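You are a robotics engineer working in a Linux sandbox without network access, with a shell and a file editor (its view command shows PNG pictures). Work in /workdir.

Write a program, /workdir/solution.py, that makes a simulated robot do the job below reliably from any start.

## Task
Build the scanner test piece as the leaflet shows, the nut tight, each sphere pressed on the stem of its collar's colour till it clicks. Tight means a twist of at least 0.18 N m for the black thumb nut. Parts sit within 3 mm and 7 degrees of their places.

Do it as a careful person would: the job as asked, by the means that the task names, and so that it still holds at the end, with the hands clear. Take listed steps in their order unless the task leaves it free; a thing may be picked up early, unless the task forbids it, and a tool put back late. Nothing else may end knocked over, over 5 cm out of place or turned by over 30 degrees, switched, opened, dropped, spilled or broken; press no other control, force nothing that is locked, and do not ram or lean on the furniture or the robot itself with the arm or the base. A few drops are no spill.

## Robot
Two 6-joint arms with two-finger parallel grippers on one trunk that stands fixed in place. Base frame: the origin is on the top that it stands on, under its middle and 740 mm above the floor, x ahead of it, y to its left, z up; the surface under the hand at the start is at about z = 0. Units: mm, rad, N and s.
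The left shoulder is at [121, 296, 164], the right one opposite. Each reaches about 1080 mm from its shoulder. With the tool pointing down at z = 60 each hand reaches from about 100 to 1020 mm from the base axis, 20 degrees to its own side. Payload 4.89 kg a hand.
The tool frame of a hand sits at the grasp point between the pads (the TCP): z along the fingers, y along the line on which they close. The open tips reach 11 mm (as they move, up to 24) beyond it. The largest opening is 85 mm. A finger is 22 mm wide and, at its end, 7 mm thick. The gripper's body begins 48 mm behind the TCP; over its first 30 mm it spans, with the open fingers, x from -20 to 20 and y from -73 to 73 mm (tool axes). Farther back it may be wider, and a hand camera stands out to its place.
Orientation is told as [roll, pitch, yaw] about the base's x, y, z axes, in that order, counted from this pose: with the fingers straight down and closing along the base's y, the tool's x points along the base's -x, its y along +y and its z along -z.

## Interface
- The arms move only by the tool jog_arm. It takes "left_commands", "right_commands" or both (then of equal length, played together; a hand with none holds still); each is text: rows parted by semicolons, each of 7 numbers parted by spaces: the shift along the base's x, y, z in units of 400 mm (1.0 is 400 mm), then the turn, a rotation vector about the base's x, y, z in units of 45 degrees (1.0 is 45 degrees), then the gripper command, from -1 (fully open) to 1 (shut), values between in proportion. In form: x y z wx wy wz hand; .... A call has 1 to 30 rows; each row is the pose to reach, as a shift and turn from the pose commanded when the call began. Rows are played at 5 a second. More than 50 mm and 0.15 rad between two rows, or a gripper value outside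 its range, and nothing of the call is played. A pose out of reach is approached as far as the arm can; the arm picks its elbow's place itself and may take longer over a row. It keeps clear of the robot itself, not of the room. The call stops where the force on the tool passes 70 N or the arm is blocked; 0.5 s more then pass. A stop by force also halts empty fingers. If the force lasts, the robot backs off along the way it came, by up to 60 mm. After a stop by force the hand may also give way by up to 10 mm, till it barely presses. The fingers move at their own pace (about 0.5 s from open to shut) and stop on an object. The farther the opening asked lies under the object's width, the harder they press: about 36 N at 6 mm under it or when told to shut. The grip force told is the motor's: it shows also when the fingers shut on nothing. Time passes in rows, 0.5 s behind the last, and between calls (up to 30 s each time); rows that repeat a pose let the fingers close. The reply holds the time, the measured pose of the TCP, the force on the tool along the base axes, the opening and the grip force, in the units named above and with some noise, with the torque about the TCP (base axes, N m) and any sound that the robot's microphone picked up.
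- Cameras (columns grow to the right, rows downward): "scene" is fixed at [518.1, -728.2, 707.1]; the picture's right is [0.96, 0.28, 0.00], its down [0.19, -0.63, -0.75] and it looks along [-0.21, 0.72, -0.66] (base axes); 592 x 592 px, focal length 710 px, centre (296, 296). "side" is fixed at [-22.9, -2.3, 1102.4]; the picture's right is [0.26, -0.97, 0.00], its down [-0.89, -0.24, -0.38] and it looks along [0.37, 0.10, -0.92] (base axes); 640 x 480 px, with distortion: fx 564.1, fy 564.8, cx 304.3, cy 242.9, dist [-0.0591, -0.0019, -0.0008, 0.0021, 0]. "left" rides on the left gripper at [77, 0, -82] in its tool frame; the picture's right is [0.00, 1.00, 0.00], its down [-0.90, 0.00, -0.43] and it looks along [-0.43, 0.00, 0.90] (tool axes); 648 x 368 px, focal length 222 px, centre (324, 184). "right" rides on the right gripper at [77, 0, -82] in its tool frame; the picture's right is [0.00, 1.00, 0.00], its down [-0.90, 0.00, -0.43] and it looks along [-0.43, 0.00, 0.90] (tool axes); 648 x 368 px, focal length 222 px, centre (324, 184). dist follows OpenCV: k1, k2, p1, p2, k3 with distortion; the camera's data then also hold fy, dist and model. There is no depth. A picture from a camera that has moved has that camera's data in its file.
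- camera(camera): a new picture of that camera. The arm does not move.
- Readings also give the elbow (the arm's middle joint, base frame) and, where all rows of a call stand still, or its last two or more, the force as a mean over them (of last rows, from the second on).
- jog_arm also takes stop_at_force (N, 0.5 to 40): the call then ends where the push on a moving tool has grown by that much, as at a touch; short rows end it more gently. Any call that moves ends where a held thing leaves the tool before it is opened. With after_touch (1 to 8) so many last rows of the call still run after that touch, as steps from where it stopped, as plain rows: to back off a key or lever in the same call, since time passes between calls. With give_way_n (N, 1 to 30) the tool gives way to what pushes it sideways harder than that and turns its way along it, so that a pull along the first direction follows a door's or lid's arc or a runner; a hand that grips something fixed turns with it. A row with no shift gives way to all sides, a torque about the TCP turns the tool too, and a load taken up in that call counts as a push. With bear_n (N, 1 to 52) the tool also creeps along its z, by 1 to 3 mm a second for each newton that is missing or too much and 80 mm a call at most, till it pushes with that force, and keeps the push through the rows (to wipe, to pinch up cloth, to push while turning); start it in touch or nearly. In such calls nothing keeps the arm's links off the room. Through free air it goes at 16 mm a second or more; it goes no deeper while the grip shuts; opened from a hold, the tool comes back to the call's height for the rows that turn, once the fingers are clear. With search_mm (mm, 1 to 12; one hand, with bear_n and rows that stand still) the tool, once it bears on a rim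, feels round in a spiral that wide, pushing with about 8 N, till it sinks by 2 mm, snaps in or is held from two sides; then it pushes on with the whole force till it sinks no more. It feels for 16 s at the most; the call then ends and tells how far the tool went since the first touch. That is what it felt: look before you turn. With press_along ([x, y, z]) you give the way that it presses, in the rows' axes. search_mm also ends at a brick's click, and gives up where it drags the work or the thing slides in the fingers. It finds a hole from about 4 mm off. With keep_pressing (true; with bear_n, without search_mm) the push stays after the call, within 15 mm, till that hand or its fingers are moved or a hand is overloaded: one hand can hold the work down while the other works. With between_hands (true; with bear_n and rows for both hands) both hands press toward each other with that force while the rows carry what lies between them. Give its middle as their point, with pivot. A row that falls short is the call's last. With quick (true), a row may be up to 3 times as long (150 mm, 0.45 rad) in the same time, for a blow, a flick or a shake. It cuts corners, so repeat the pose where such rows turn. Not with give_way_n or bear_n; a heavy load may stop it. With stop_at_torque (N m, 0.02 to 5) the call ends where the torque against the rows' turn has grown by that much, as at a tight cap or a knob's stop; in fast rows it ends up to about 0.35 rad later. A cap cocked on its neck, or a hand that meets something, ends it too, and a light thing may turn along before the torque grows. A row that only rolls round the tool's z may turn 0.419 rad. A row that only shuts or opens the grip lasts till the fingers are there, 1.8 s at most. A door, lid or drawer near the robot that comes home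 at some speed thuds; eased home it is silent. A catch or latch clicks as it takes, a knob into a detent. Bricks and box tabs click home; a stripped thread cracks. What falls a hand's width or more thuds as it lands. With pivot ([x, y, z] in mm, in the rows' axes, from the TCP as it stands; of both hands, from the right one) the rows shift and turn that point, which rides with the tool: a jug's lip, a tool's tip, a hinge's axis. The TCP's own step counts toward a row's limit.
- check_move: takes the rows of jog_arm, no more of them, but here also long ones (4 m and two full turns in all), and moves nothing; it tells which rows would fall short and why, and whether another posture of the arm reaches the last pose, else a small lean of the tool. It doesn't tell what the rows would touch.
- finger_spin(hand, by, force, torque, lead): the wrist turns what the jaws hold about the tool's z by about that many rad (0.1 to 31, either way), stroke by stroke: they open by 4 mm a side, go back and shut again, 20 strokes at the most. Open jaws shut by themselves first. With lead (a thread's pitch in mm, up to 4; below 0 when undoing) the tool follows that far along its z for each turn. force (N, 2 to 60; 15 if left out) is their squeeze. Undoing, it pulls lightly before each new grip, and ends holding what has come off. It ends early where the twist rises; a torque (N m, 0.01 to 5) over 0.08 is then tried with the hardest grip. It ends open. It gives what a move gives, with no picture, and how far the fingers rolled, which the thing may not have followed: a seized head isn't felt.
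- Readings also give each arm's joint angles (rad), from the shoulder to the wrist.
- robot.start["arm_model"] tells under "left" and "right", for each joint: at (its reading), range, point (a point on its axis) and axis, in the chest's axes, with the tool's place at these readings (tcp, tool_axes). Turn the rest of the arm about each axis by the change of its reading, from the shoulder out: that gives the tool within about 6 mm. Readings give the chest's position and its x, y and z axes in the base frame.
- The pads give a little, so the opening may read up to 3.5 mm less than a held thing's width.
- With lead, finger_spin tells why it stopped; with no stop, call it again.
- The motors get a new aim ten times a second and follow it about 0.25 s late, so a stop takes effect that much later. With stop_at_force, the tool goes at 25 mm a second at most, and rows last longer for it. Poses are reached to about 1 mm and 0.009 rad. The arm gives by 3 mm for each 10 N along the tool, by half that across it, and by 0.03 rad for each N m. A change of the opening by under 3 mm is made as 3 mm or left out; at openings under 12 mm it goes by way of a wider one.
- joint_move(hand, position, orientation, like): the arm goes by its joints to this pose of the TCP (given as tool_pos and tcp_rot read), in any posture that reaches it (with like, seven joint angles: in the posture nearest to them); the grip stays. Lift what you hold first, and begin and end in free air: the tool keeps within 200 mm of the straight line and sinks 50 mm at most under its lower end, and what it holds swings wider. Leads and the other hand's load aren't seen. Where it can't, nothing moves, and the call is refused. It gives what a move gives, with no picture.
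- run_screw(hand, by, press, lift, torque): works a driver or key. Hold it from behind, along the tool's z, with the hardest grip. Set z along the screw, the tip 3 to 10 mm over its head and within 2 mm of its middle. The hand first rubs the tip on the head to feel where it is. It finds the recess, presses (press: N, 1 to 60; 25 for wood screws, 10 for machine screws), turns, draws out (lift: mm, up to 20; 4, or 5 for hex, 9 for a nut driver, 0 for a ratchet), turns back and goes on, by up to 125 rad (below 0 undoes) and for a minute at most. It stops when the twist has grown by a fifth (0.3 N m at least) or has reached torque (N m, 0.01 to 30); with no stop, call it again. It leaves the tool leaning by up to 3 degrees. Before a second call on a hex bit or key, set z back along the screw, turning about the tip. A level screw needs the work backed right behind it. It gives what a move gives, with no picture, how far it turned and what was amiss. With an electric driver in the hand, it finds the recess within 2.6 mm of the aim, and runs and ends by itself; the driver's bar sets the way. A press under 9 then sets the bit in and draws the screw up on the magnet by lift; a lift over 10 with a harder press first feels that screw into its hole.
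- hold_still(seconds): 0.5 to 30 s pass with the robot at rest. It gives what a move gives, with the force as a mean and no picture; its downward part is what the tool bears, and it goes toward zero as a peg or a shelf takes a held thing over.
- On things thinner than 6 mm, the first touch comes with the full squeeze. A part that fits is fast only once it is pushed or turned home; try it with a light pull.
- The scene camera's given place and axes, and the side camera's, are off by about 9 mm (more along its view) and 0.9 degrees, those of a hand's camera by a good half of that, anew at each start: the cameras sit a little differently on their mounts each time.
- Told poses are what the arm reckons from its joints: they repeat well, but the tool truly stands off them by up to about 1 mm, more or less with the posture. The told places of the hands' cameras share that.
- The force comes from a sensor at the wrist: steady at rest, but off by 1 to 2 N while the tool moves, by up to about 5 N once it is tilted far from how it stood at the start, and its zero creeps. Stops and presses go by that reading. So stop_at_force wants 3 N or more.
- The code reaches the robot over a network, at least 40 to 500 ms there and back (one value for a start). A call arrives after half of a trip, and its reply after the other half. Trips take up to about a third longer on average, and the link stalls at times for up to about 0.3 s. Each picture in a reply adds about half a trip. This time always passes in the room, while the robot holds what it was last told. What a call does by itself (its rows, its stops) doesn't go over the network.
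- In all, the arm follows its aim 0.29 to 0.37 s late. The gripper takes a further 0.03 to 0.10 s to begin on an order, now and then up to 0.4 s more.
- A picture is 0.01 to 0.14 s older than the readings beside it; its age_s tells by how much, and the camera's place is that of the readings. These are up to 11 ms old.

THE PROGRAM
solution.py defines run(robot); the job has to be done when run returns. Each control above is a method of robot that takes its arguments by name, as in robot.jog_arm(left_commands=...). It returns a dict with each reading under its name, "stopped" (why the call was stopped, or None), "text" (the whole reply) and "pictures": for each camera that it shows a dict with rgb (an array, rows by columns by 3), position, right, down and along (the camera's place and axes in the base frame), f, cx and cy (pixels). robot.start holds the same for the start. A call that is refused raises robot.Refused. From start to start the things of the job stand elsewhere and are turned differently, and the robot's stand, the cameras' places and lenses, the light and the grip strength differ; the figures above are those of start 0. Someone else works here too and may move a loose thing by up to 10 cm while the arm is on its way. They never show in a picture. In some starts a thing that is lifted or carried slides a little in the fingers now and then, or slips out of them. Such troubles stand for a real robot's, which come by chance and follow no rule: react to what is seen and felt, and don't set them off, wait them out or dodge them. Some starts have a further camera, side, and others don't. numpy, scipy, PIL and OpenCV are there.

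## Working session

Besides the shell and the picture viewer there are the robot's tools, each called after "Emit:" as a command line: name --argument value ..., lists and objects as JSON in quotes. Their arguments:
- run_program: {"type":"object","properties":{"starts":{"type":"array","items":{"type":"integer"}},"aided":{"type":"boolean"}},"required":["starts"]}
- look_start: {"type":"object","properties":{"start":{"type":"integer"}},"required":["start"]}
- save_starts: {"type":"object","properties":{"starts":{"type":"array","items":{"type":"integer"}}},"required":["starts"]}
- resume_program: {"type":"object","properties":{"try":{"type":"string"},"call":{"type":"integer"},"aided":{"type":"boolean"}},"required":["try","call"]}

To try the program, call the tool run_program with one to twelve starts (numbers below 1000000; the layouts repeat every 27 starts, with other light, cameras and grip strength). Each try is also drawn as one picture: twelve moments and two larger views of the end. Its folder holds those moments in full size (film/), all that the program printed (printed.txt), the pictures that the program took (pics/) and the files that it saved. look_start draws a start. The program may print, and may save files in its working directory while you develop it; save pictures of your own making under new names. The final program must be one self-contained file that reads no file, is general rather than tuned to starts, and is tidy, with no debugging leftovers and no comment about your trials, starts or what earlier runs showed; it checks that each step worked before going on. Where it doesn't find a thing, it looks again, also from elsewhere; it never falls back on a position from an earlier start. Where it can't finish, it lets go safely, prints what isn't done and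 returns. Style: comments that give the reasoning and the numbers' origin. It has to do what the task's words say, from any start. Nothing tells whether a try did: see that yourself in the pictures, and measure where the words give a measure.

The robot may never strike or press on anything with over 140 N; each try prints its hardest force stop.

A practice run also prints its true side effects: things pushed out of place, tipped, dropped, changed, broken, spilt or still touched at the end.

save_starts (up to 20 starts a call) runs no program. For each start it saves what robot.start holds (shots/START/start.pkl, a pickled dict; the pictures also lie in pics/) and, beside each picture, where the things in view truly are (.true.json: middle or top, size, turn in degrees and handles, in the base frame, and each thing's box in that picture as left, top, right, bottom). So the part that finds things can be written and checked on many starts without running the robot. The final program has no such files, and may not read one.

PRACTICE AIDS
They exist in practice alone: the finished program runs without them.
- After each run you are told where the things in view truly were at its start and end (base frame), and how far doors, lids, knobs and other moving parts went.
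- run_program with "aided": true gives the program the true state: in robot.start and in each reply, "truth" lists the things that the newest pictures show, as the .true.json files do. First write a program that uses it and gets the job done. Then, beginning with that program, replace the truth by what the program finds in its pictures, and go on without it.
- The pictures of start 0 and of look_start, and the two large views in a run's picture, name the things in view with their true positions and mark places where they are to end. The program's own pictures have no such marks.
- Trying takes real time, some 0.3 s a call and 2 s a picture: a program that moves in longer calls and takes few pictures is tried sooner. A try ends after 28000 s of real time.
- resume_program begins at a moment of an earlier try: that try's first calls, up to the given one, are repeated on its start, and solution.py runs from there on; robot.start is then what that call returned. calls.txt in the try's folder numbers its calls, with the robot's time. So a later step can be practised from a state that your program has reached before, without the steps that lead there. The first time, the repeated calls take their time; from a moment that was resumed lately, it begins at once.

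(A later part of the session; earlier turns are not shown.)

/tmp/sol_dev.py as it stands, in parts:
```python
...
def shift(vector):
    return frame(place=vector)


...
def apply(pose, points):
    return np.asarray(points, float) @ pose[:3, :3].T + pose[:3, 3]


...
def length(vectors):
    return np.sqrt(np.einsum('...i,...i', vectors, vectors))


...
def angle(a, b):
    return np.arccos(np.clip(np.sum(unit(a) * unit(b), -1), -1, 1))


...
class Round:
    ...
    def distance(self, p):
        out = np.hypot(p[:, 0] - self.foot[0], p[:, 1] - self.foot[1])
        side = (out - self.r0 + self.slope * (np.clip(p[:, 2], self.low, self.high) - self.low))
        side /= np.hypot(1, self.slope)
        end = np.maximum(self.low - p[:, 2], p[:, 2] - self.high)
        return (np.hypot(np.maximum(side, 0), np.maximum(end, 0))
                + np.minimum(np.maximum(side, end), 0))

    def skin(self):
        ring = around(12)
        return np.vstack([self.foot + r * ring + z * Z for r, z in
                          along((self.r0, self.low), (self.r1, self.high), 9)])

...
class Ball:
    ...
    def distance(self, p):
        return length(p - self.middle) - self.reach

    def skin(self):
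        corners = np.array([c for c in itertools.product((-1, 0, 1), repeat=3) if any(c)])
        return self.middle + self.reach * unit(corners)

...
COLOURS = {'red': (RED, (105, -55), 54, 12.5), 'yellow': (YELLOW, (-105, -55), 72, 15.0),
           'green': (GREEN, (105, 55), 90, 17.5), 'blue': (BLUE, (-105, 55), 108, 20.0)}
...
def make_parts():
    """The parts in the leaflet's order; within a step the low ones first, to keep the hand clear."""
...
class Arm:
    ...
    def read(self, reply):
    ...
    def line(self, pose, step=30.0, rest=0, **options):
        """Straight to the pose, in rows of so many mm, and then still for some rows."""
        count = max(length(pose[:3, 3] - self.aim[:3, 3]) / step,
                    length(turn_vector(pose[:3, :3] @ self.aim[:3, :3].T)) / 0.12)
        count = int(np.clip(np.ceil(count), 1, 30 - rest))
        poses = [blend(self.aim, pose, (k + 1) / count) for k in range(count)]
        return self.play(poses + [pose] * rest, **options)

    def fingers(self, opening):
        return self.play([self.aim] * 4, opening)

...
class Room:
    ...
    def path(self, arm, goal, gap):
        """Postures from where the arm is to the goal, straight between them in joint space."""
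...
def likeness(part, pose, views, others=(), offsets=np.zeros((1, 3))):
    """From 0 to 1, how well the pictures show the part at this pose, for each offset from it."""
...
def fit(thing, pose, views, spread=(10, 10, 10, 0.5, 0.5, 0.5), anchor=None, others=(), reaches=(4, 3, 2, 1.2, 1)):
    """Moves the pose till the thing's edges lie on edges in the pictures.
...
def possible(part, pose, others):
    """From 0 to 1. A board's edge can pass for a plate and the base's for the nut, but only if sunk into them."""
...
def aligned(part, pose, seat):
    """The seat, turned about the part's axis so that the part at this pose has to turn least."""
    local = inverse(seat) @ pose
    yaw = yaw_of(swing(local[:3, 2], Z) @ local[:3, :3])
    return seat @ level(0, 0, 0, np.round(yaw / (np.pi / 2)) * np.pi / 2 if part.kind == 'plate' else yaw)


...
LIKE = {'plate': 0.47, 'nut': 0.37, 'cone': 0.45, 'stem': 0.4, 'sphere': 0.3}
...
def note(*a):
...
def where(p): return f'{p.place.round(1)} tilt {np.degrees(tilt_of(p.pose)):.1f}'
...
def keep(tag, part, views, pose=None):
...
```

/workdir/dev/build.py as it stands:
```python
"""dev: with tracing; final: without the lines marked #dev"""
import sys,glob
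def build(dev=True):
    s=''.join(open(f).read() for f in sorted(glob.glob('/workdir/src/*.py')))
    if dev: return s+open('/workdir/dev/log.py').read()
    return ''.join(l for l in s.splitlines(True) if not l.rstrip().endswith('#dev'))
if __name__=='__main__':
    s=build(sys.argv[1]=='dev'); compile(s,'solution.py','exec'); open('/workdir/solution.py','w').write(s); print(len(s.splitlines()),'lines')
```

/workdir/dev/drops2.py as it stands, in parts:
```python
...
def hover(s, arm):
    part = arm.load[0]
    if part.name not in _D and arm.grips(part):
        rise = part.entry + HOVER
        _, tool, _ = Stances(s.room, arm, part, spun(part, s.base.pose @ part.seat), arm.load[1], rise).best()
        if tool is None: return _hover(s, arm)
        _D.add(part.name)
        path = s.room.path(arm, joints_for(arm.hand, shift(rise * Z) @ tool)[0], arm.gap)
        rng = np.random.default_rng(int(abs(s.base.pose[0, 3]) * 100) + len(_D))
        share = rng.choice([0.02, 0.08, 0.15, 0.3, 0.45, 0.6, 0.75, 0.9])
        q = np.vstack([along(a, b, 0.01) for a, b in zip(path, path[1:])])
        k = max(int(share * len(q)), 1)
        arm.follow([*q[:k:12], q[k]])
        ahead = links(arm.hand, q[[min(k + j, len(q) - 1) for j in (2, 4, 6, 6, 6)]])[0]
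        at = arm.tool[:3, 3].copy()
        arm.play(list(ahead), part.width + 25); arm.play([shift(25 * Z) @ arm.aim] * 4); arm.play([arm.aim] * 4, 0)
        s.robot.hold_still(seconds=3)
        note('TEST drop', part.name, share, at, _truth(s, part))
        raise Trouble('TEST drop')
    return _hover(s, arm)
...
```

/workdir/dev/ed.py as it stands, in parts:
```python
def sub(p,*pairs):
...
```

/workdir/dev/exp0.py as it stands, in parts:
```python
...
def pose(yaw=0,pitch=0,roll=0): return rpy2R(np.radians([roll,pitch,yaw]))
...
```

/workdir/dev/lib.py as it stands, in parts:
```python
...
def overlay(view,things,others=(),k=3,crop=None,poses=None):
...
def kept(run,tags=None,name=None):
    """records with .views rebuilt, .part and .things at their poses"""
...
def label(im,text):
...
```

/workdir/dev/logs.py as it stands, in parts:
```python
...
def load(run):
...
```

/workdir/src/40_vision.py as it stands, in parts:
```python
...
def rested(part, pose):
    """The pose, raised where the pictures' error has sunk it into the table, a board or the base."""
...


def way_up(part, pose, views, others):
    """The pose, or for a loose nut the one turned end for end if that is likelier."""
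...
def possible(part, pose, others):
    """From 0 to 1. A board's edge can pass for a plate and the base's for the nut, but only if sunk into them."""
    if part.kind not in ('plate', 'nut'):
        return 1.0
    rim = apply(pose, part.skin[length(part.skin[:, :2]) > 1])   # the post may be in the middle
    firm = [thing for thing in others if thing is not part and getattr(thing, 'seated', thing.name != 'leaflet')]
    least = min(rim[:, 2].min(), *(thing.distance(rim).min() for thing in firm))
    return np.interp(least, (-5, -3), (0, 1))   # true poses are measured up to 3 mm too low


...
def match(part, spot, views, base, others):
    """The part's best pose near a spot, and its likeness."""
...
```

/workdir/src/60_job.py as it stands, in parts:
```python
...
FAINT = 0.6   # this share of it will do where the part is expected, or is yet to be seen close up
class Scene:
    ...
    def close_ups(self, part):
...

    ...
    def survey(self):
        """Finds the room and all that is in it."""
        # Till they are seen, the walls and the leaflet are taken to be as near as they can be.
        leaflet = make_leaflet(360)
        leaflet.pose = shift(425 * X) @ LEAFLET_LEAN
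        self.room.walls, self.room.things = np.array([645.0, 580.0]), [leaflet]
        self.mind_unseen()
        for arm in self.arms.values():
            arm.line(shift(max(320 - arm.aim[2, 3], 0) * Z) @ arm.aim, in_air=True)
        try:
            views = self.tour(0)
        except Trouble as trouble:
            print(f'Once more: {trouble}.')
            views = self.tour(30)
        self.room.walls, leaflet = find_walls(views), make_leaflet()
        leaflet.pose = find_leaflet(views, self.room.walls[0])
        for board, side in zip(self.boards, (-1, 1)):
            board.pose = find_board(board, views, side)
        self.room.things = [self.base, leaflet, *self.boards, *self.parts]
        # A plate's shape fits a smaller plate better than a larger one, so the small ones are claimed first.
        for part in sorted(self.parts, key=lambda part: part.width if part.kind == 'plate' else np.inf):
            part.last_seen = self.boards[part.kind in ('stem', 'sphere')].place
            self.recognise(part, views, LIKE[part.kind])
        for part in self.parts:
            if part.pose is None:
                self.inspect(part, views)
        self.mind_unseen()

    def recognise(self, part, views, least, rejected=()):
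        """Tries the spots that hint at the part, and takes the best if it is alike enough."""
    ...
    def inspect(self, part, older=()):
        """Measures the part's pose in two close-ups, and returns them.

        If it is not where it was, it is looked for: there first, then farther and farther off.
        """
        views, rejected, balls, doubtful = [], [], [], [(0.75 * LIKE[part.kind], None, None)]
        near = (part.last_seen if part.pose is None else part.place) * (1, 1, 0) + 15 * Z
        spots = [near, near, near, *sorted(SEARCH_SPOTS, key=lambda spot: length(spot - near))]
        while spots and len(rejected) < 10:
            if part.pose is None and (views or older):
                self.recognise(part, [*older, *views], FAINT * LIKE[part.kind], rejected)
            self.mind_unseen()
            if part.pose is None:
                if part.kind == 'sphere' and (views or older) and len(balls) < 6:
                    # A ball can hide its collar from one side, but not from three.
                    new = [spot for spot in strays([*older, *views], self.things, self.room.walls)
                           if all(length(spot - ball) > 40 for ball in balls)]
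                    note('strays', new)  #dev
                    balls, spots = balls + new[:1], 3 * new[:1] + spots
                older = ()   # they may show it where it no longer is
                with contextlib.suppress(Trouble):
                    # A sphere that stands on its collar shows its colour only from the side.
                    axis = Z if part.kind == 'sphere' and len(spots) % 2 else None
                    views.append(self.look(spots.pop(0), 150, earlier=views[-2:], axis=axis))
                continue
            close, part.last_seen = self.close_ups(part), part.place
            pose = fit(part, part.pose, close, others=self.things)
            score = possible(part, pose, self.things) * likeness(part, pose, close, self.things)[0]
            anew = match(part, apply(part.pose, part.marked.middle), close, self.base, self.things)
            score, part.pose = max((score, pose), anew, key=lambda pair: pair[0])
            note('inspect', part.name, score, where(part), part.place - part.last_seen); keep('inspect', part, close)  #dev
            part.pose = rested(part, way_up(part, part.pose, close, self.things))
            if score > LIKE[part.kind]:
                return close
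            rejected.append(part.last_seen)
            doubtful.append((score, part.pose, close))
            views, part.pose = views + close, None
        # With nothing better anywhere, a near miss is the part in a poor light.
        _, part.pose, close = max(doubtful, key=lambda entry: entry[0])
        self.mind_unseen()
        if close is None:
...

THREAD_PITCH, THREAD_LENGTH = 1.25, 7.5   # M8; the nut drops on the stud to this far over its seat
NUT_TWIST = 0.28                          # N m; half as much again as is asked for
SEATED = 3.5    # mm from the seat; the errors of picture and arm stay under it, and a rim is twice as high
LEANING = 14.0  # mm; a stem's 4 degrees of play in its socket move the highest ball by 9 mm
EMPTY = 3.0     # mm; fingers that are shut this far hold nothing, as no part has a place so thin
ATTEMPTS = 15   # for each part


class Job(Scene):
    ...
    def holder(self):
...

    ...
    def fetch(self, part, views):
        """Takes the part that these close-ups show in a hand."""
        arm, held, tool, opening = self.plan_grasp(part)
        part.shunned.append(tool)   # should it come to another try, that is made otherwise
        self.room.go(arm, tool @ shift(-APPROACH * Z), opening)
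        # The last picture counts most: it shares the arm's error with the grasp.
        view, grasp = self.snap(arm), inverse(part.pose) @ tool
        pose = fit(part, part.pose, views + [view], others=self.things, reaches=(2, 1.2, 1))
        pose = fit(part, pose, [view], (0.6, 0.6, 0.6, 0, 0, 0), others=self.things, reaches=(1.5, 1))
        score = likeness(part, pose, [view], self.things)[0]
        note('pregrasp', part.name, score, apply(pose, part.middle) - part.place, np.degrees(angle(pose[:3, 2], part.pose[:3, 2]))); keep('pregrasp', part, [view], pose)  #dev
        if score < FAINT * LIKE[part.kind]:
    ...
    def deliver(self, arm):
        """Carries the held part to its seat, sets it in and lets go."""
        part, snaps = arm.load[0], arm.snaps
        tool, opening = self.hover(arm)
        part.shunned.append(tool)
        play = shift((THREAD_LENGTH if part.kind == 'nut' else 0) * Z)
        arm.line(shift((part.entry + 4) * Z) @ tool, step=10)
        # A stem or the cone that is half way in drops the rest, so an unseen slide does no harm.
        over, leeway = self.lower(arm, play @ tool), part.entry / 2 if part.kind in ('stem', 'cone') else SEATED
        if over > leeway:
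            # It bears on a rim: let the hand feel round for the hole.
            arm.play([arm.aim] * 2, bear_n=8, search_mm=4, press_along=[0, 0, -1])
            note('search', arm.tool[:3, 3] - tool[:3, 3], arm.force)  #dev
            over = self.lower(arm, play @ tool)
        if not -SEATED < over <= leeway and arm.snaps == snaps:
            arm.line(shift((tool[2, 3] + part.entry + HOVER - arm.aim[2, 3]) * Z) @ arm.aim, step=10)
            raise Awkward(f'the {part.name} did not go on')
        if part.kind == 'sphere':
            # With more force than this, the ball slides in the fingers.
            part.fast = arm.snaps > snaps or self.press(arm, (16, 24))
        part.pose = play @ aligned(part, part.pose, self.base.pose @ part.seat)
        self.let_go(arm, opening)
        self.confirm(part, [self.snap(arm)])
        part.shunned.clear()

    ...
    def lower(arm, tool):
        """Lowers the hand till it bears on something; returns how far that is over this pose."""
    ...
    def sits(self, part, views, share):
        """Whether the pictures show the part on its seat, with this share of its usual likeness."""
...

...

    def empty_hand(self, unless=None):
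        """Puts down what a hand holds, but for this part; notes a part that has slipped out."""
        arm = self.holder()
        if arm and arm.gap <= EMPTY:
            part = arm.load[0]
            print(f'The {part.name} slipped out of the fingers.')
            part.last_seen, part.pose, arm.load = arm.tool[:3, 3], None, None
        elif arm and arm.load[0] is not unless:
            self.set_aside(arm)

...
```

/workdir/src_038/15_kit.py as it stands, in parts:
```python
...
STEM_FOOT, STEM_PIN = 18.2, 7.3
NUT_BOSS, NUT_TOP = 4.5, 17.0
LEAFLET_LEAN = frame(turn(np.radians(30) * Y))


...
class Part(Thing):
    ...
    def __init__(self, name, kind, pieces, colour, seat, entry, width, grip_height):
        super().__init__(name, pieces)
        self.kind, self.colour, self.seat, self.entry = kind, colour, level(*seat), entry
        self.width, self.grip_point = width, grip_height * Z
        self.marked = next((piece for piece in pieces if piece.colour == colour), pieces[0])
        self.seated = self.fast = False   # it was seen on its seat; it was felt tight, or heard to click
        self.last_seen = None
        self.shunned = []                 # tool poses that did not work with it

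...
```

View /workdir/v/a.png

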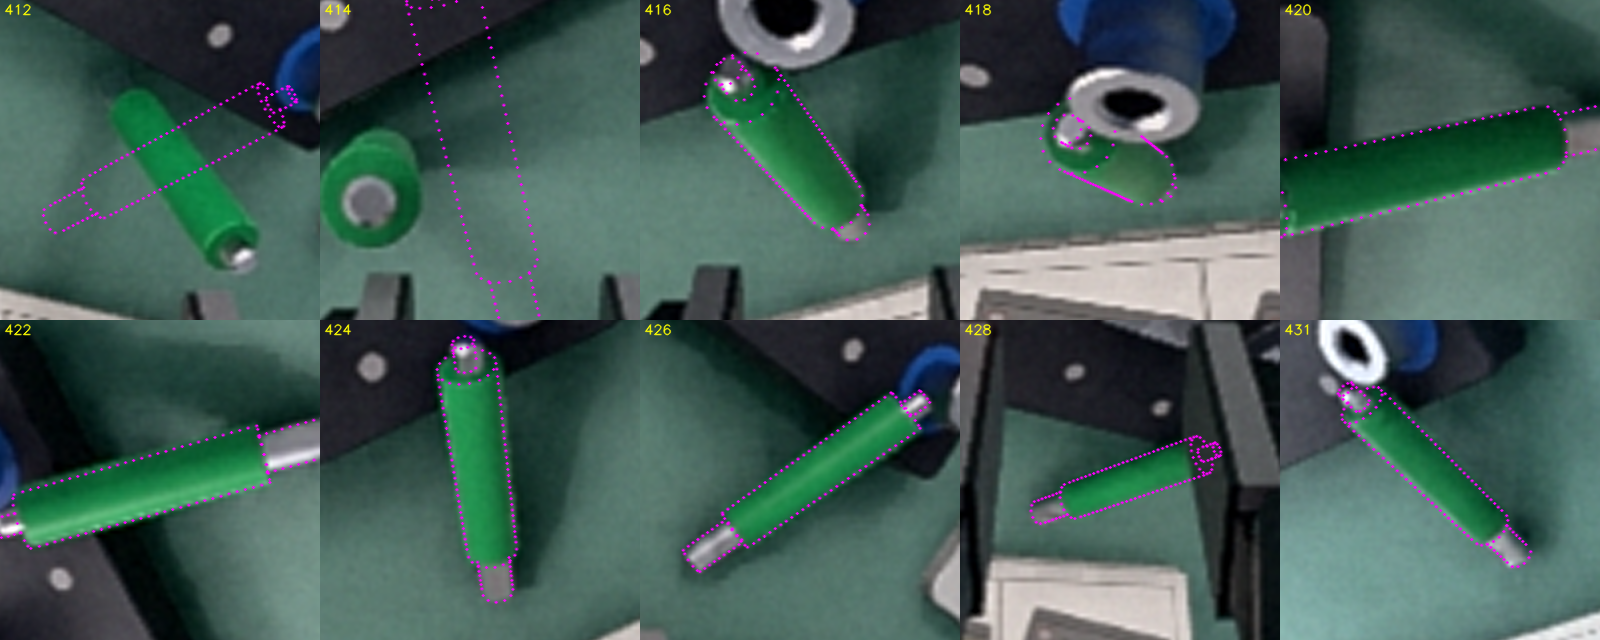

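```bash
cd /workdir/dev; cat > t44.py <<'E'
from lib import *
import os,collections
from multiprocessing import Pool
NEXT={'large step plate':'medium step plate','medium step plate':'small step plate','small step plate':'thumb nut','thumb nut':'cone',**{f'{c} stem':f'{c} sphere' for c in COLOURS}}
def one(run):
    out=[]
    for r in kept(run,['set']):
        if r.part.name not in NEXT or (r.n>0 and len(r.views)>2): continue
        p=next(q for q in make_parts() if q.name==NEXT[r.part.name])
        others=[t for t in r.things if t.name!=p.name]
        for t in others:
            if hasattr(t,'seated'): t.seated=length(t.place-apply(r.base.pose@t.seat,t.middle))<9
        p.pose=r.base.pose@p.seat@shift((7.5 if p.kind=='nut' else 0)*Z)
        f=fit(p,p.pose,r.views,others=others)
        s=possible(p,f,others)*likeness(p,f,r.views,others)[0]
        out.append((p.name,s,length(apply(f,p.middle)-p.place)))
    return out
runs=sorted(os.path.basename(p) for p in glob.glob('/workdir/runs/03[15]_*'))
D=collections.defaultdict(list)
with Pool(4) as P:
    for o in P.map(one,runs):
        for n,s,d in o: D[n].append((s,d))
for n,v in D.items():
    v=np.array(sorted(v)[::-1]); print(n,len(v),v[:4,0],'moved',v[:4,1],'median',np.median(v[:,0]).round(2))
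E
python3 t44.py; nproc
```

```text
medium step plate 24 [0.61 0.6  0.6  0.6 ] moved [22.84 22.3  23.43 24.07] median 0.39
small step plate 24 [0.36 0.29 0.28 0.28] moved [9.65 1.05 8.47 0.95] median 0.2
thumb nut 24 [0.12 0.08 0.08 0.08] moved [3.27 4.31 4.39 3.79] median 0.05
cone 50 [0.01 0.   0.   0.  ] moved [2.22 0.67 0.21 1.15] median 0.0
red sphere 24 [0.21 0.18 0.15 0.14] moved [6.73 4.32 4.08 6.51] median 0.12
yellow sphere 24 [0.21 0.17 0.16 0.15] moved [2.89 2.74 3.55 5.32] median 0.12
green sphere 24 [0.11 0.09 0.08 0.07] moved [3.67 7.56 2.37 2.11] median 0.04
blue sphere 24 [0.1  0.07 0.06 0.05] moved [6.05 0.47 0.31 5.22] median 0.03
2
```

```bash
cd /workdir/dev; sed -i 's/f=fit(p,p.pose,r.views,others=others)/f=fit(p,p.pose,r.views,(1.5, 1.5, 2, 0.1, 0.1, 0.1),others=others,reaches=(4,3,2,1.2))/; s/s=possible(p,f,others)\*likeness(p,f,r.views,others)\[0\]/s=likeness(p,f,r.views,others)[0]*(length(apply(f,p.middle)-p.place)<3.5)/' t44.py; python3 t44.py
```

```text
medium step plate 24 [0.3  0.28 0.28 0.27] moved [0.78 0.73 1.16 2.42] median 0.24
small step plate 24 [0.29 0.29 0.29 0.29] moved [0.56 0.35 0.9  0.33] median 0.25
thumb nut 24 [0.1  0.09 0.05 0.05] moved [1.05 1.98 1.31 1.68] median 0.04
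cone 50 [0.01 0.   0.   0.  ] moved [1.62 0.66 0.01 0.48] median 0.0
red sphere 24 [0.18 0.15 0.15 0.14] moved [0.05 2.72 2.16 3.05] median 0.1
yellow sphere 24 [0.19 0.16 0.14 0.13] moved [2.67 0.89 0.6  1.42] median 0.11
green sphere 24 [0.14 0.13 0.12 0.09] moved [2.47 2.31 0.28 2.26] median 0.05
blue sphere 24 [0.09 0.08 0.06 0.04] moved [0.19 1.18 0.44 0.75] median 0.03
```

```bash
cd /workdir; awk '$1>=487 && $1<=527' runs/038_start153/trace.txt | cut -c1-200; awk '$1>=695' runs/038_start153/trace.txt | cut -c1-200 | head -70
```

```text
487 1222s TEST drop red sphere 0.6 [ 87.8 135.9 111.6] ([60.0, 259.0, 12.0], 81)
487 1222s TROUBLE TEST drop
489 1227s recognise red sphere [0.25] [ 83.2 248.4  22. ] tilt 104.1
494 1236s inspect red sphere 0.41 [ 61.3 258.4  14.6] tilt 103.7 [-21.97  10.02  -7.35]
494 1236s hold red sphere left True 5.48 pitch 75 across -3.0 depth 6.5 open 39 lean 29
497 1243s pregrasp red sphere 0.26 [-0.57  0.53 -0.59] 0.7
499 1246s shows red sphere 0.21 [-0.14  0.27 -0.15]
500 1248s shut 24.8 [-0.34 -0.31  1.34] [-1.  -1.   2.5]
503 1255s in hand red sphere 0.21 [ 1.05 -0.09  1.03] [ 0.01  0.06 -0.04] [0.21 0.19]
503 1255s base_in [7 8] [-0.33 -0.61  0.38] [ 0.03 -0.05  0.2 ] 0.15
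503 1255s stem True 0.62 [-0.11  0.2   0.06]
505 1258s lower 5 [ 0.05 -0.3   2.41] [-0.2  0.4  1. ]
506 1259s press 16 [190.   48.6  95.5] [-1.4  0.   3. ] 0
507 1261s press 24 [189.9  48.3  95. ] [-0.6 -0.2  2.9] 0
511 1266s set red sphere 1 0.04 [-0.12 -0.15 -2.45] 2.71
515 1271s set red sphere 2 0.04 [-0.53  0.53 -0.44] 3.22
515 1271s TROUBLE the red sphere is not on its seat
519 1275s inspect red sphere 0.37 [174.4  36.   17.5] tilt 138.7 [ -2.93   2.82 -68.55]
519 1275s hold red sphere left True inf False
520 1282s hold red sphere right True inf False
520 1282s hold red sphere left False inf False
520 1282s hold red sphere right False inf False
521 1285s hold red sphere left False inf False
522 1287s hold red sphere right False inf False
523 1290s push red sphere left inf None False
524 1292s push red sphere right inf None False
525 1294s push red sphere left inf None False
526 1296s push red sphere right inf None False
526 1296s TROUBLE no hand can get at the red sphere
698 1722s inspect red sphere 0.51 [193.7  11.7  21.1] tilt 149.1 [ 19.26 -24.31   3.65]
698 1722s hold red sphere left True inf False
699 1727s hold red sphere right True inf False
699 1727s hold red sphere left False inf False
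699 1727s hold red sphere right False inf False
700 1730s hold red sphere left False inf False
701 1733s hold red sphere right False inf False
702 1735s push red sphere left inf None False
703 1737s push red sphere right inf None False
704 1740s push red sphere left inf None False
705 1742s push red sphere right inf None False
705 1742s TROUBLE no hand can get at the red sphere
711 1753s inspect red sphere 0.33 [175.2  36.4  18.7] tilt 134.3 [-18.48  24.73  -4.05]
711 1753s hold red sphere left True inf False
712 1759s hold red sphere right True inf False
712 1759s hold red sphere left False inf False
712 1759s hold red sphere right False inf False
713 1762s hold red sphere left False inf False
714 1764s hold red sphere right False inf False
715 1767s push red sphere left inf None False
716 1769s push red sphere right inf None False
717 1771s push red sphere left inf None False
718 1773s push red sphere right inf None False
718 1773s TROUBLE no hand can get at the red sphere
723 1783s inspect red sphere 0.53 [185.6   6.1  21.5] tilt 150.7 [ 10.42 -30.32   2.87]
723 1783s hold red sphere left True inf False
724 1788s hold red sphere right True inf False
724 1788s hold red sphere left False inf False
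724 1788s hold red sphere right False inf False
725 1790s hold red sphere left False inf False
726 1792s hold red sphere right False inf False
727 1794s push red sphere left inf None False
728 1796s push red sphere right inf None False
729 1799s push red sphere left inf None False
730 1801s push red sphere right inf None False
730 1801s TROUBLE no hand can get at the red sphere
736 1816s inspect red sphere 0.19 [168.1  17.4  13.9] tilt 104.7 [-17.52  11.29  -9.37]
736 1816s recognise red sphere [0.44] [ 55.1 123.9  21.3] tilt 90.5
740 1826s inspect red sphere 0.73 [ 47.2 137.9  12.6] tilt 80.5 [-7.82 13.98 -8.66]
740 1826s hold red sphere left True 4.24 pitch 30 across -5.0 depth 6.5 open 39 lean 50
742 1831s pregrasp red sphere 0.63 [ 0.64 -0.5  -0.39] 2.39
744 1834s shows red sphere 0.64 [ 0.23 -0.32  0.08]
745 1836s shut 24.8 [-0.34 -0.77 -0.19] [ 0.7 -0.3 -0.5]
749 1844s in hand red sphere 0.6 [ 0.38 -0.13  0.17] [-0.65  0.33  0.36] [0.6  0.59]
749 1844s base_in [3 4 5 7 8] [-0.01  0.48  0.98] [ 0.04  0.05 -0.05] 0.14
749 1844s stem True 0.57 [-0.38  0.33 -0.01]
751 1847s lower 5 [-0.2  -0.12  1.51] [-0.4  0.1  1.3]
752 1849s heard: snap
752 1849s press 16 [182.6  45.5 102.9] [-1.7  1.5  0.4] 1
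756 1854s set red sphere 1 0.51 [ 0.22 -0.26  0.59] 0.89
758 1855s base_in [1 2 3 4 5 6 7 8] [-0.41  0.38  0.14] [0.02 0.03 0.  ] 0.15
760 1859s base_in [0 1 2 3 4 5 6 7 8] [ 0.68 -0.93  0.2 ] [ 0.01 -0.03 -0.06] 0.14
762 1861s base_in [0 1 2 3 4 5 8] [-0.08 -0.46 -0.67] [ 0.01 -0.06 -0.15] 0.13
762 1861s set thumb nut 3 0.5 [ 0.54  0.28 -0.86] 3.6
762 1861s set cone 3 0.73 [-0.15 -0.4   0.24] 1.61
762 1861s set red stem 3 0.63 [ 0.7  -0.74  0.38] 3.87
762 1861s set yellow stem 3 0.76 [ 0.12 -0.12  0.14] 0.17
762 1861s set green stem 3 0.64 [ 0.81 -0.34 -0.13] 1.31
762 1861s set blue stem 3 0.76 [ 0.53 -0.02  0.03] 0.1
762 1861s set red sphere 3 0.43 [ 0.78 -0.74  0.79] 0.32
762 1861s set yellow sphere 3 0.42 [ 0.24 -0.36  1.16] 2.38
762 1861s set green sphere 3 0.45 [0.46 0.05 0.48] 1.59
762 1861s set blue sphere 3 0.37 [0.35 0.3  1.45] 0.28
```

```bash
cd /workdir/dev; cat > t45.py <<'E'
from lib import *
R=[r for r in kept('038_start153',['inspect','pregrasp','hand'],'red sphere') if 488<r.n<525 or r.n in(698,)]
ims=[]
for r in R:
    for v in r.views: ims.append(label(overlay(v,[r.part],r.things,k=5,crop=150),f'{r.tag} {r.n}'))
while len(ims)%4: ims.append(0*ims[0])
cv2.imwrite('/workdir/v/a.png',np.vstack([np.hstack(ims[k:k+4]) for k in range(0,len(ims),4)])[...,::-1])
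E
python3 t45.py
cat > t46.py <<'E'
from lib import *
import os,collections
from multiprocessing import Pool
def one(run):
    out=[]
    for r in kept(run,['inspect']):
        p=r.part
        for t in r.things:
            if hasattr(t,'seated'): t.seated=length(t.place-apply(r.base.pose@t.seat,t.middle))<9
        rim=apply(p.pose,p.skin[length(p.skin[:,:2])>5])
        firm=[t for t in r.things if t is not p and getattr(t,'seated',t.name!='leaflet')]
        least=min(rim[:,2].min(),*(t.distance(rim).min() for t in firm))
        out.append((p.kind,least,likeness(p,p.pose,r.views,r.things)[0],run,r.n,where(p)))
    return out
runs=sorted(os.path.basename(p) for p in glob.glob('/workdir/runs/03[158]_*'))
with Pool(2) as P: A=sum(P.map(one,runs),[])
for kind in ('stem','sphere','cone','nut','plate'):
    B=sorted([a for a in A if a[0]==kind and a[2]>0.75*LIKE[kind]],key=lambda a:a[1]); print(kind,len(B))
    for b in B[:9]: print('   %.1f %.2f'%b[1:3],*b[3:])
E
python3 t46.py
```

```text
stem 201
   -11.5 0.34 038_start158 279 [204.1  54.9  17. ] tilt 86.5
   -11.4 0.32 038_start158 336 [203.   49.1  16. ] tilt 87.0
   -11.2 0.30 038_start158 283 [204.   52.5  16.4] tilt 83.0
   -1.3 0.61 038_start150 673 [444.7 262.9  14. ] tilt 89.7
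   -0.9 0.61 038_start150 512 [444.9 262.7  14.4] tilt 89.4
   -0.9 0.59 038_start150 562 [444.9 262.8  14.4] tilt 89.1
   -0.8 0.62 038_start150 541 [445.  262.6  14.5] tilt 89.6
   -0.7 0.61 038_start150 496 [444.9 262.6  14.3] tilt 89.8
   -0.6 0.61 038_start150 520 [444.7 262.5  14.7] tilt 89.7
sphere 186
   -11.5 0.51 038_start153 698 [193.7  11.7  21.1] tilt 149.1
   -11.4 0.53 038_start153 723 [185.6   6.1  21.5] tilt 150.7
   -11.1 0.33 038_start153 711 [175.2  36.4  18.7] tilt 134.3
   -9.2 0.37 038_start153 519 [174.4  36.   17.5] tilt 138.7
   -6.7 0.24 035_start154 442 [404.3 253.2  34.7] tilt 117.0
   -1.7 0.70 031_start142 263 [241.5 477.6  13.1] tilt 69.5
   -1.1 0.74 038_start152 631 [211.  455.6  11.3] tilt 76.2
   -1.0 0.72 035_start158 244 [357.3 481.4  13.5] tilt 71.4
   -1.0 0.69 038_start150 575 [428.1 313.6  21.6] tilt 71.1
cone 39
   -3.9 0.73 031_start144 204 [ 196.8 -215.7   27.6] tilt 4.2
   -3.2 0.76 038_start157 249 [ 431.1 -326.2   28.4] tilt 3.4
   -2.8 0.74 031_start139 126 [ 352.8 -186.6   28.6] tilt 2.5
   -2.6 0.73 031_start138 134 [ 180.2 -337.8   28.5] tilt 1.8
   -2.6 0.72 035_start147 134 [ 335.5 -389.7   28.6] tilt 2.1
   -2.6 0.76 035_start157 128 [ 430.9 -326.8   28.8] tilt 2.5
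   -2.5 0.75 038_start152 209 [ 267.  -366.1   29.2] tilt 3.8
   -2.5 0.70 031_start141 143 [ 348.6 -212.4   28.8] tilt 2.4
   -2.2 0.74 035_start154 146 [ 451.9 -292.7   28.8] tilt 1.5
nut 42
   -3.0 0.41 038_start150 195 [ 353.9 -108.1   29.3] tilt 176.7
   -1.7 0.65 031_start144 174 [ 277.5 -344.2   15.4] tilt 4.4
   -1.5 0.60 038_start153 175 [ 344.7 -270.7   15.9] tilt 176.0
   -1.2 0.54 038_start158 174 [358.1 -59.6  30.7] tilt 3.0
   -1.1 0.60 038_start153 157 [ 231.1 -327.2   15.7] tilt 2.1
   -1.1 0.57 038_start158 156 [ 336.9 -312.6   16. ] tilt 4.1
   -1.0 0.72 031_start138 106 [ 184.4 -149.4   15.7] tilt 1.8
   -0.9 0.65 035_start149 107 [ 314.9 -420.6   15.8] tilt 1.7
   -0.9 0.60 038_start157 196 [ 201.3 -206.7   16.3] tilt 177.0
plate 116
   -12.4 0.42 031_start144 104 [418.4 321.4   0.8] tilt 12.2
   -10.9 0.43 031_start144 87 [324.1 123.4  11.4] tilt 12.9
   -2.8 0.48 031_start144 53 [ 352.3 -297.    12.1] tilt 2.9
   -2.7 0.52 038_start153 81 [ 291.8 -189.8   11.9] tilt 3.0
   -2.6 0.55 031_start141 97 [ 459.8 -179.3   11.7] tilt 3.4
   -2.3 0.56 035_start148 57 [ 379.  -271.    11.7] tilt 1.6
   -2.2 0.48 031_start144 57 [ 352.1 -296.9   12.3] tilt 2.2
   -2.2 0.67 031_start137 85 [ 359.8 -364.7   12.4] tilt 4.1
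   -2.1 0.68 031_start144 133 [ 193.4 -304.    12.7] tilt 3.4
```

View /workdir/v/a.png

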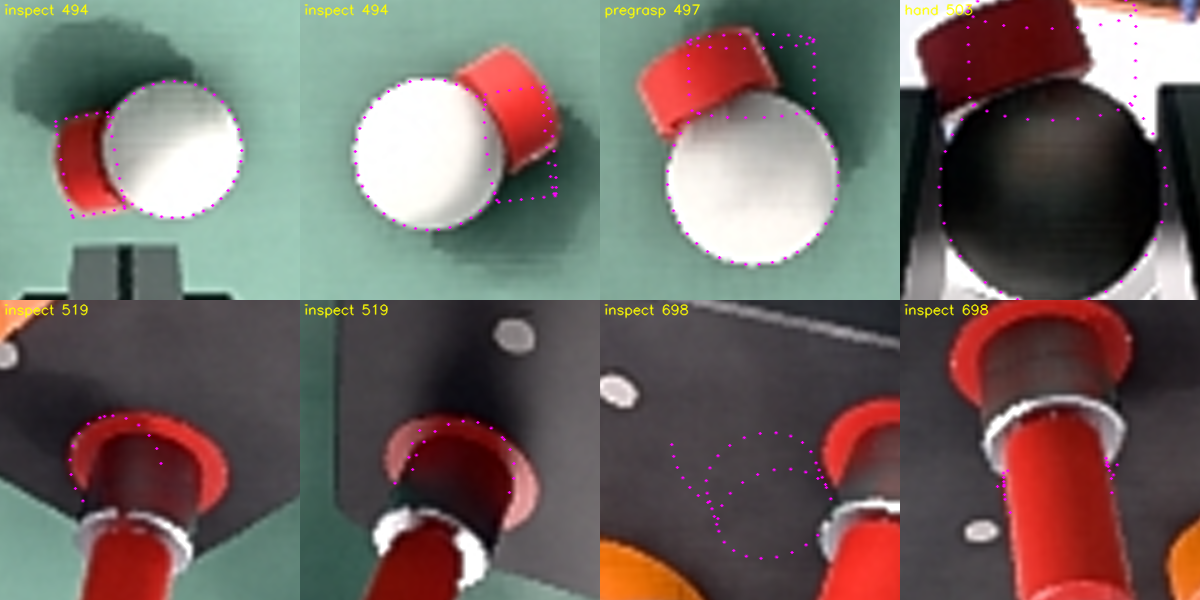

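```bash
cd /workdir/dev; cat > /tmp/e.py <<'E'
from ed import sub
sub('40_vision.py',
('''    """From 0 to 1. A board's edge can pass for a plate and the base's for the nut, but only if sunk into them."""
    if part.kind not in ('plate', 'nut'):
        return 1.0
    rim = apply(pose, part.skin[length(part.skin[:, :2]) > 1])   # the post may be in the middle
''','''    """From 0 to 1. A board's edge can pass for a plate, or a ring for a collar, but only if sunk into them."""
    if part.kind == 'cone':
        return 1.0   # nothing else looks like it
    rim = apply(pose, part.skin[length(part.skin[:, :2]) > 5])   # the middle goes over a post or into a socket
'''))
sub('15_kit.py',
('''NUT_BOSS, NUT_TOP = 4.5, 17.0
''','''NUT_BOSS, NUT_TOP = 4.5, 17.0
THREAD_PITCH, THREAD_LENGTH = 1.25, 7.5   # M8; the nut drops on the stud to this far over its seat
'''),
('''        self.width, self.grip_point = width, grip_height * Z
''','''        self.width, self.grip_point = width, grip_height * Z
        self.play = shift((THREAD_LENGTH if kind == 'nut' else 0) * Z)   # from its seat to where it is let go
'''))
sub('60_job.py',
('''THREAD_PITCH, THREAD_LENGTH = 1.25, 7.5   # M8; the nut drops on the stud to this far over its seat
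NUT_TWIST = 0.28                          # N m; half as much again as is asked for
SEATED = 3.5    # mm from the seat; the errors of picture and arm stay under it, and a rim is twice as high
LEANING = 14.0  # mm; a stem's 4 degrees of play in its socket move the highest ball by 9 mm
EMPTY = 3.0     # mm; fingers that are shut this far hold nothing, as no part has a place so thin
ATTEMPTS = 15   # for each part
''','''NUT_TWIST = 0.28   # N m; half as much again as is asked for
SEATED = 3.5       # mm from the seat; the errors of picture and arm stay under it, and a rim is twice as high
LEANING = 14.0     # mm; a stem's 4 degrees of play in its socket move the highest ball by 9 mm
EMPTY = 3.0        # mm; fingers that are shut this far hold nothing, as no part has a place so thin
ATTEMPTS = 15      # for each part
'''),
('''        play = shift((THREAD_LENGTH if part.kind == 'nut' else 0) * Z)
        arm.line(shift((part.entry + 4) * Z) @ tool, step=10)
        # A stem or the cone that is half way in drops the rest, so an unseen slide does no harm.
        over, leeway = self.lower(arm, play @ tool), part.entry / 2 if part.kind in ('stem', 'cone') else SEATED
''','''        arm.line(shift((part.entry + 4) * Z) @ tool, step=10)
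        # A stem or the cone that is half way in drops the rest, so an unseen slide does no harm.
        over, leeway = self.lower(arm, part.play @ tool), part.entry / 2 if part.kind in ('stem', 'cone') else SEATED
'''),
('''            over = self.lower(arm, play @ tool)
''','''            over = self.lower(arm, part.play @ tool)
'''),
('''        part.pose = play @ aligned(''','''        part.pose = part.play @ aligned('''),
('''            if part.pose is None:
                self.inspect(part, views)
''','''            if part.pose is None:
                with contextlib.suppress(Trouble):   # it is looked for again when its turn comes
                    self.inspect(part, views)
'''),
('''            if part.pose is None and (views or older):
                self.recognise(part, [*older, *views], FAINT * LIKE[part.kind], rejected)
''','''            # It takes two views to tell standing from lying; and old ones may show it before it fell or rolled.
            if part.pose is None and len(views) + len(older) > 1:
                self.recognise(part, [*older, *views[-6:]], FAINT * LIKE[part.kind], rejected)
'''),
('''            pose = fit(part, part.pose, close, others=self.things)
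            score = possible(part, pose, self.things) * likeness(part, pose, close, self.things)[0]
            anew = match(part, apply(part.pose, part.marked.middle), close, self.base, self.things)
            score, part.pose = max((score, pose), anew, key=lambda pair: pair[0])
            note('inspect', part.name, score, where(part), part.place - part.last_seen); keep('inspect', part, close)  #dev
            part.pose = rested(part, way_up(part, part.pose, close, self.things))
''','''            score, part.pose = measure(part, close, self.base, self.things)
            note('inspect', part.name, score, where(part), part.place - part.last_seen); keep('inspect', part, close)  #dev
'''),
('''        """Takes the part that these close-ups show in a hand."""
''','''        """Takes the part that these close-ups show in a hand."""
        self.room.unseen = None   # a part that is still missing is not here, and must not hold up the others
'''),
('''    def empty_hand(self, unless=None):
        """Puts down what a hand holds, but for this part; notes a part that has slipped out."""
        arm = self.holder()
        if arm and arm.gap <= EMPTY:
            part = arm.load[0]
            print(f'The {part.name} slipped out of the fingers.')
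            part.last_seen, part.pose, arm.load = arm.tool[:3, 3], None, None
''','''    def note_slip(self, arm):
        """The place of a part that has slipped out is not known, unless it has fallen on its seat."""
        part, arm.load = arm.load[0], None
        print(f'The {part.name} slipped out of the fingers.')
        part.last_seen, part.pose = arm.tool[:3, 3], part.play @ self.base.pose @ part.seat
        part.seated = length((part.place - part.last_seen)[:2]) < 50 and self.sits(part, self.close_ups(part), 1)
        if not part.seated:
            part.pose = None

    def empty_hand(self, unless=None):
        """Puts down what a hand holds, but for this part."""
        arm = self.holder()
        if arm and arm.gap <= EMPTY:
            self.note_slip(arm)
'''))
s=open('/workdir/src/40_vision.py').read()
s+='''

def measure(part, views, base, others):
    """The likeness and the pose of a part in close-ups of where it is thought to be."""
    pose = fit(part, part.pose, views, others=others)
    best = possible(part, pose, others) * likeness(part, pose, views, others)[0], pose
    spot = apply(part.pose, part.marked.middle)
    for _ in range(2):
        best = max(best, match(part, spot, views, base, others), key=lambda pair: pair[0])
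        spot, tried = apply(best[1], part.marked.middle), spot
        if length(spot - tried) < 6:   # farther off, the true pose may not have been among the guesses
            break
    return best[0], rested(part, way_up(part, best[1], views, others))
'''
open('/workdir/src/40_vision.py','w').write(s)
E
PYTHONPATH=. python3 /tmp/e.py
cat > t47.py <<'E'
from lib import *
import os
from multiprocessing import Pool
r=[r for r in kept('038_start153',['inspect'],'red sphere') if r.n==494][0]
for t in r.things:
    if hasattr(t,'seated'): t.seated=length(t.place-apply(r.base.pose@t.seat,t.middle))<9
p=r.part; p.pose=shift((22,-10,7.3))@p.pose
s,p.pose=measure(p,r.views,r.base,r.things); print(s,where(p))
def one(run):
    out=[]
    for r in kept(run,['inspect']):
        p=r.part
        for t in r.things:
            if hasattr(t,'seated'): t.seated=t is not p and length(t.place-apply(r.base.pose@t.seat,t.middle))<9
        old=likeness(p,p.pose,r.views,r.things)[0]; was=p.pose; w=where(p); t=time.time()
        s,p.pose=measure(p,r.views,r.base,r.things)
        d=length(p.place-apply(was,p.middle)); a=np.degrees(angle(p.pose[:3,2],was[:3,2]))
        if (d>2.5 or a>6) and max(s,old)>0.75*LIKE[p.kind] or (old>LIKE[p.kind])!=(s>LIKE[p.kind]): print(run,r.n,p.name,'%.2f %s -> %.2f %s'%(old,w,s,where(p)),flush=True)
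        out.append(time.time()-t)
    return out
runs=sorted(os.path.basename(p) for p in glob.glob('/workdir/runs/03[58]_*'))
with Pool(2) as P: A=sum(P.map(one,runs,1),[])
print(len(A),np.mean(A))
E
timeout 570 python3 t47.py
```

```text
0.7047335604095273 [ 59.7 258.9  13. ] tilt 81.0
035_start154 340 blue sphere 0.04 [410.9 207.5  31.2] tilt 37.9 -> 0.70 [407.4 232.8  32.2] tilt 172.2
035_start154 442 blue sphere 0.24 [404.3 253.2  34.7] tilt 117.0 -> 0.66 [406.9 232.8  32. ] tilt 172.8
035_start154 535 blue sphere 0.17 [408.5 208.2  33.8] tilt 113.1 -> 0.53 [407.1 232.6  31.9] tilt 172.5
035_start154 631 blue sphere 0.09 [426.7 214.6  22.2] tilt 0.8 -> 0.67 [406.9 233.   31.8] tilt 172.2
035_start154 635 blue sphere 0.22 [424.8 222.8  33. ] tilt 114.1 -> 0.53 [407.1 232.4  31.7] tilt 172.3
035_start154 923 blue sphere 0.18 [425.8 219.   30.9] tilt 118.4 -> 0.52 [407.2 232.6  31.9] tilt 172.5
035_start154 1007 blue sphere 0.20 [419.2 251.3  17.5] tilt 64.7 -> 0.66 [406.9 232.9  32.5] tilt 172.3
035_start154 1594 blue sphere 0.19 [402.1 256.2  32.1] tilt 114.5 -> 0.68 [407.2 233.1  31.9] tilt 172.9
038_start150 195 thumb nut 0.41 [ 353.9 -108.1   29.3] tilt 176.7 -> 0.36 [ 354.2 -109.1   29.5] tilt 174.3
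038_start152 309 yellow stem 0.12 [467.  332.9  42.3] tilt 9.6 -> 0.62 [461.1 330.3  48.2] tilt 28.9
038_start153 339 green stem 0.33 [383.8 219.5  53. ] tilt 9.3 -> 0.66 [381.2 217.2  53. ] tilt 9.3
038_start153 343 green stem 0.39 [378.6 214.   51.7] tilt 9.4 -> 0.60 [381.3 216.9  52.9] tilt 9.3
038_start153 494 red sphere 0.41 [ 61.3 258.4  14.6] tilt 103.7 -> 0.70 [ 59.7 258.9  13. ] tilt 81.0
038_start156 195 thumb nut 0.59 [ 360.  -236.7   22.3] tilt 92.5 -> 0.59 [ 359.9 -240.8   22. ] tilt 87.5
038_start153 519 red sphere 0.37 [174.4  36.   17.5] tilt 138.7 -> 0.00 [174.4  36.3  18.1] tilt 136.9
038_start153 698 red sphere 0.51 [193.7  11.7  21.1] tilt 149.1 -> 0.00 [194.7   9.9  22.6] tilt 152.5
038_start153 711 red sphere 0.33 [175.2  36.4  18.7] tilt 134.3 -> 0.12 [176.7  36.   33.3] tilt 170.2
038_start153 723 red sphere 0.53 [185.6   6.1  21.5] tilt 150.7 -> 0.09 [182.3  18.2  33.9] tilt 169.1
038_start157 214 thumb nut 0.63 [ 360.9 -193.9   21.8] tilt 91.4 -> 0.63 [ 360.9 -198.1   21.9] tilt 88.0
038_start158 268 red stem 0.07 [203.9  35.3  28.6] tilt 90.2 -> 0.50 [203.   60.   68.2] tilt 0.5
431 0.8755219425236819
```

```bash
cd /workdir/dev; cat > /tmp/e.py <<'E'
from ed import sub
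sub('60_job.py',
('''        part.seated = length((part.place - part.last_seen)[:2]) < 50 and self.sits(part, self.close_ups(part), 1)
        if not part.seated:
''','''        with contextlib.suppress(Trouble):
            part.seated = length((part.place - part.last_seen)[:2]) < 50 and self.sits(part, self.close_ups(part), 1)
        if not part.seated:
'''),
('''                if part.kind == 'sphere' and (views or older) and len(balls) < 6:
''','''                if part.kind == 'sphere' and len(views) + len(older) > 2 and len(balls) < 6:
'''))
E
PYTHONPATH=. python3 /tmp/e.py; sed -e 's/rng.choice(\[0.02, 0.08, 0.15, 0.3, 0.45, 0.6, 0.75, 0.9\])/rng.choice([0.02, 0.08, 0.3, 0.6, 0.85, 0.93, 1, 1])/; s/k = max(int(share \* len(q)), 1)/k = min(max(int(share * len(q)), 1), len(q) - 1)/' drops2.py > drops3.py; diff drops2.py drops3.py; cd ..; python3 dev/build.py dev; cat dev/drops3.py >> solution.py; python3 -m pyflakes solution.py 2>/dev/null | head; python3 -c "import ast;ast.parse(open('solution.py').read())"; sed -n '/def inspect/,/def base_from/p' src/60_job.py; df -h /workdir | tail -1
```

```text
20c20
<         share = rng.choice([0.02, 0.08, 0.15, 0.3, 0.45, 0.6, 0.75, 0.9])
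---
>         share = rng.choice([0.02, 0.08, 0.3, 0.6, 0.85, 0.93, 1, 1])
22c22
<         k = max(int(share * len(q)), 1)
---
>         k = min(max(int(share * len(q)), 1), len(q) - 1)
2133 lines
    def inspect(self, part, older=()):
        """Measures the part's pose in two close-ups, and returns them.

        If it is not where it was, it is looked for: there first, then farther and farther off.
        """
        views, rejected, balls, doubtful = [], [], [], [(0.75 * LIKE[part.kind], None, None)]
        near = (part.last_seen if part.pose is None else part.place) * (1, 1, 0) + 15 * Z
        spots = [near, near, near, *sorted(SEARCH_SPOTS, key=lambda spot: length(spot - near))]
        while spots and len(rejected) < 10:
            # It takes two views to tell standing from lying; and old ones may show it before it fell or rolled.
            if part.pose is None and len(views) + len(older) > 1:
                self.recognise(part, [*older, *views[-6:]], FAINT * LIKE[part.kind], rejected)
            self.mind_unseen()
            if part.pose is None:
                if part.kind == 'sphere' and len(views) + len(older) > 2 and len(balls) < 6:
                    # A ball can hide its collar from one side, but not from three.
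                    new = [spot for spot in strays([*older, *views], self.things, self.room.walls)
                           if all(length(spot - ball) > 40 for ball in balls)]
                    note('strays', new)  #dev
                    balls, spots = balls + new[:1], 3 * new[:1] + spots
                older = ()   # they may show it where it no longer is
                with contextlib.suppress(Trouble):
                    # A sphere that stands on its collar shows its colour only from the side.
                    axis = Z if part.kind == 'sphere' and len(spots) % 2 else None
                    views.append(self.look(spots.pop(0), 150, earlier=views[-2:], axis=axis))
                continue
            close, part.last_seen = self.close_ups(part), part.place
            score, part.pose = measure(part, close, self.base, self.things)
            note('inspect', part.name, score, where(part), part.place - part.last_seen); keep('inspect', part, close)  #dev
            if score > LIKE[part.kind]:
                return close
            rejected.append(part.last_seen)
            doubtful.append((score, part.pose, close))
            views, part.pose = views + close, None
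        # With nothing better anywhere, a near miss is the part in a poor light.
        _, part.pose, close = max(doubtful, key=lambda entry: entry[0])
        self.mind_unseen()
        if close is None:
            raise Lost(f'the {part.name} was not found')
        return close

    def base_from(self, view, guess=None):
/dev/vda        252G   13G   69G  16% /
```

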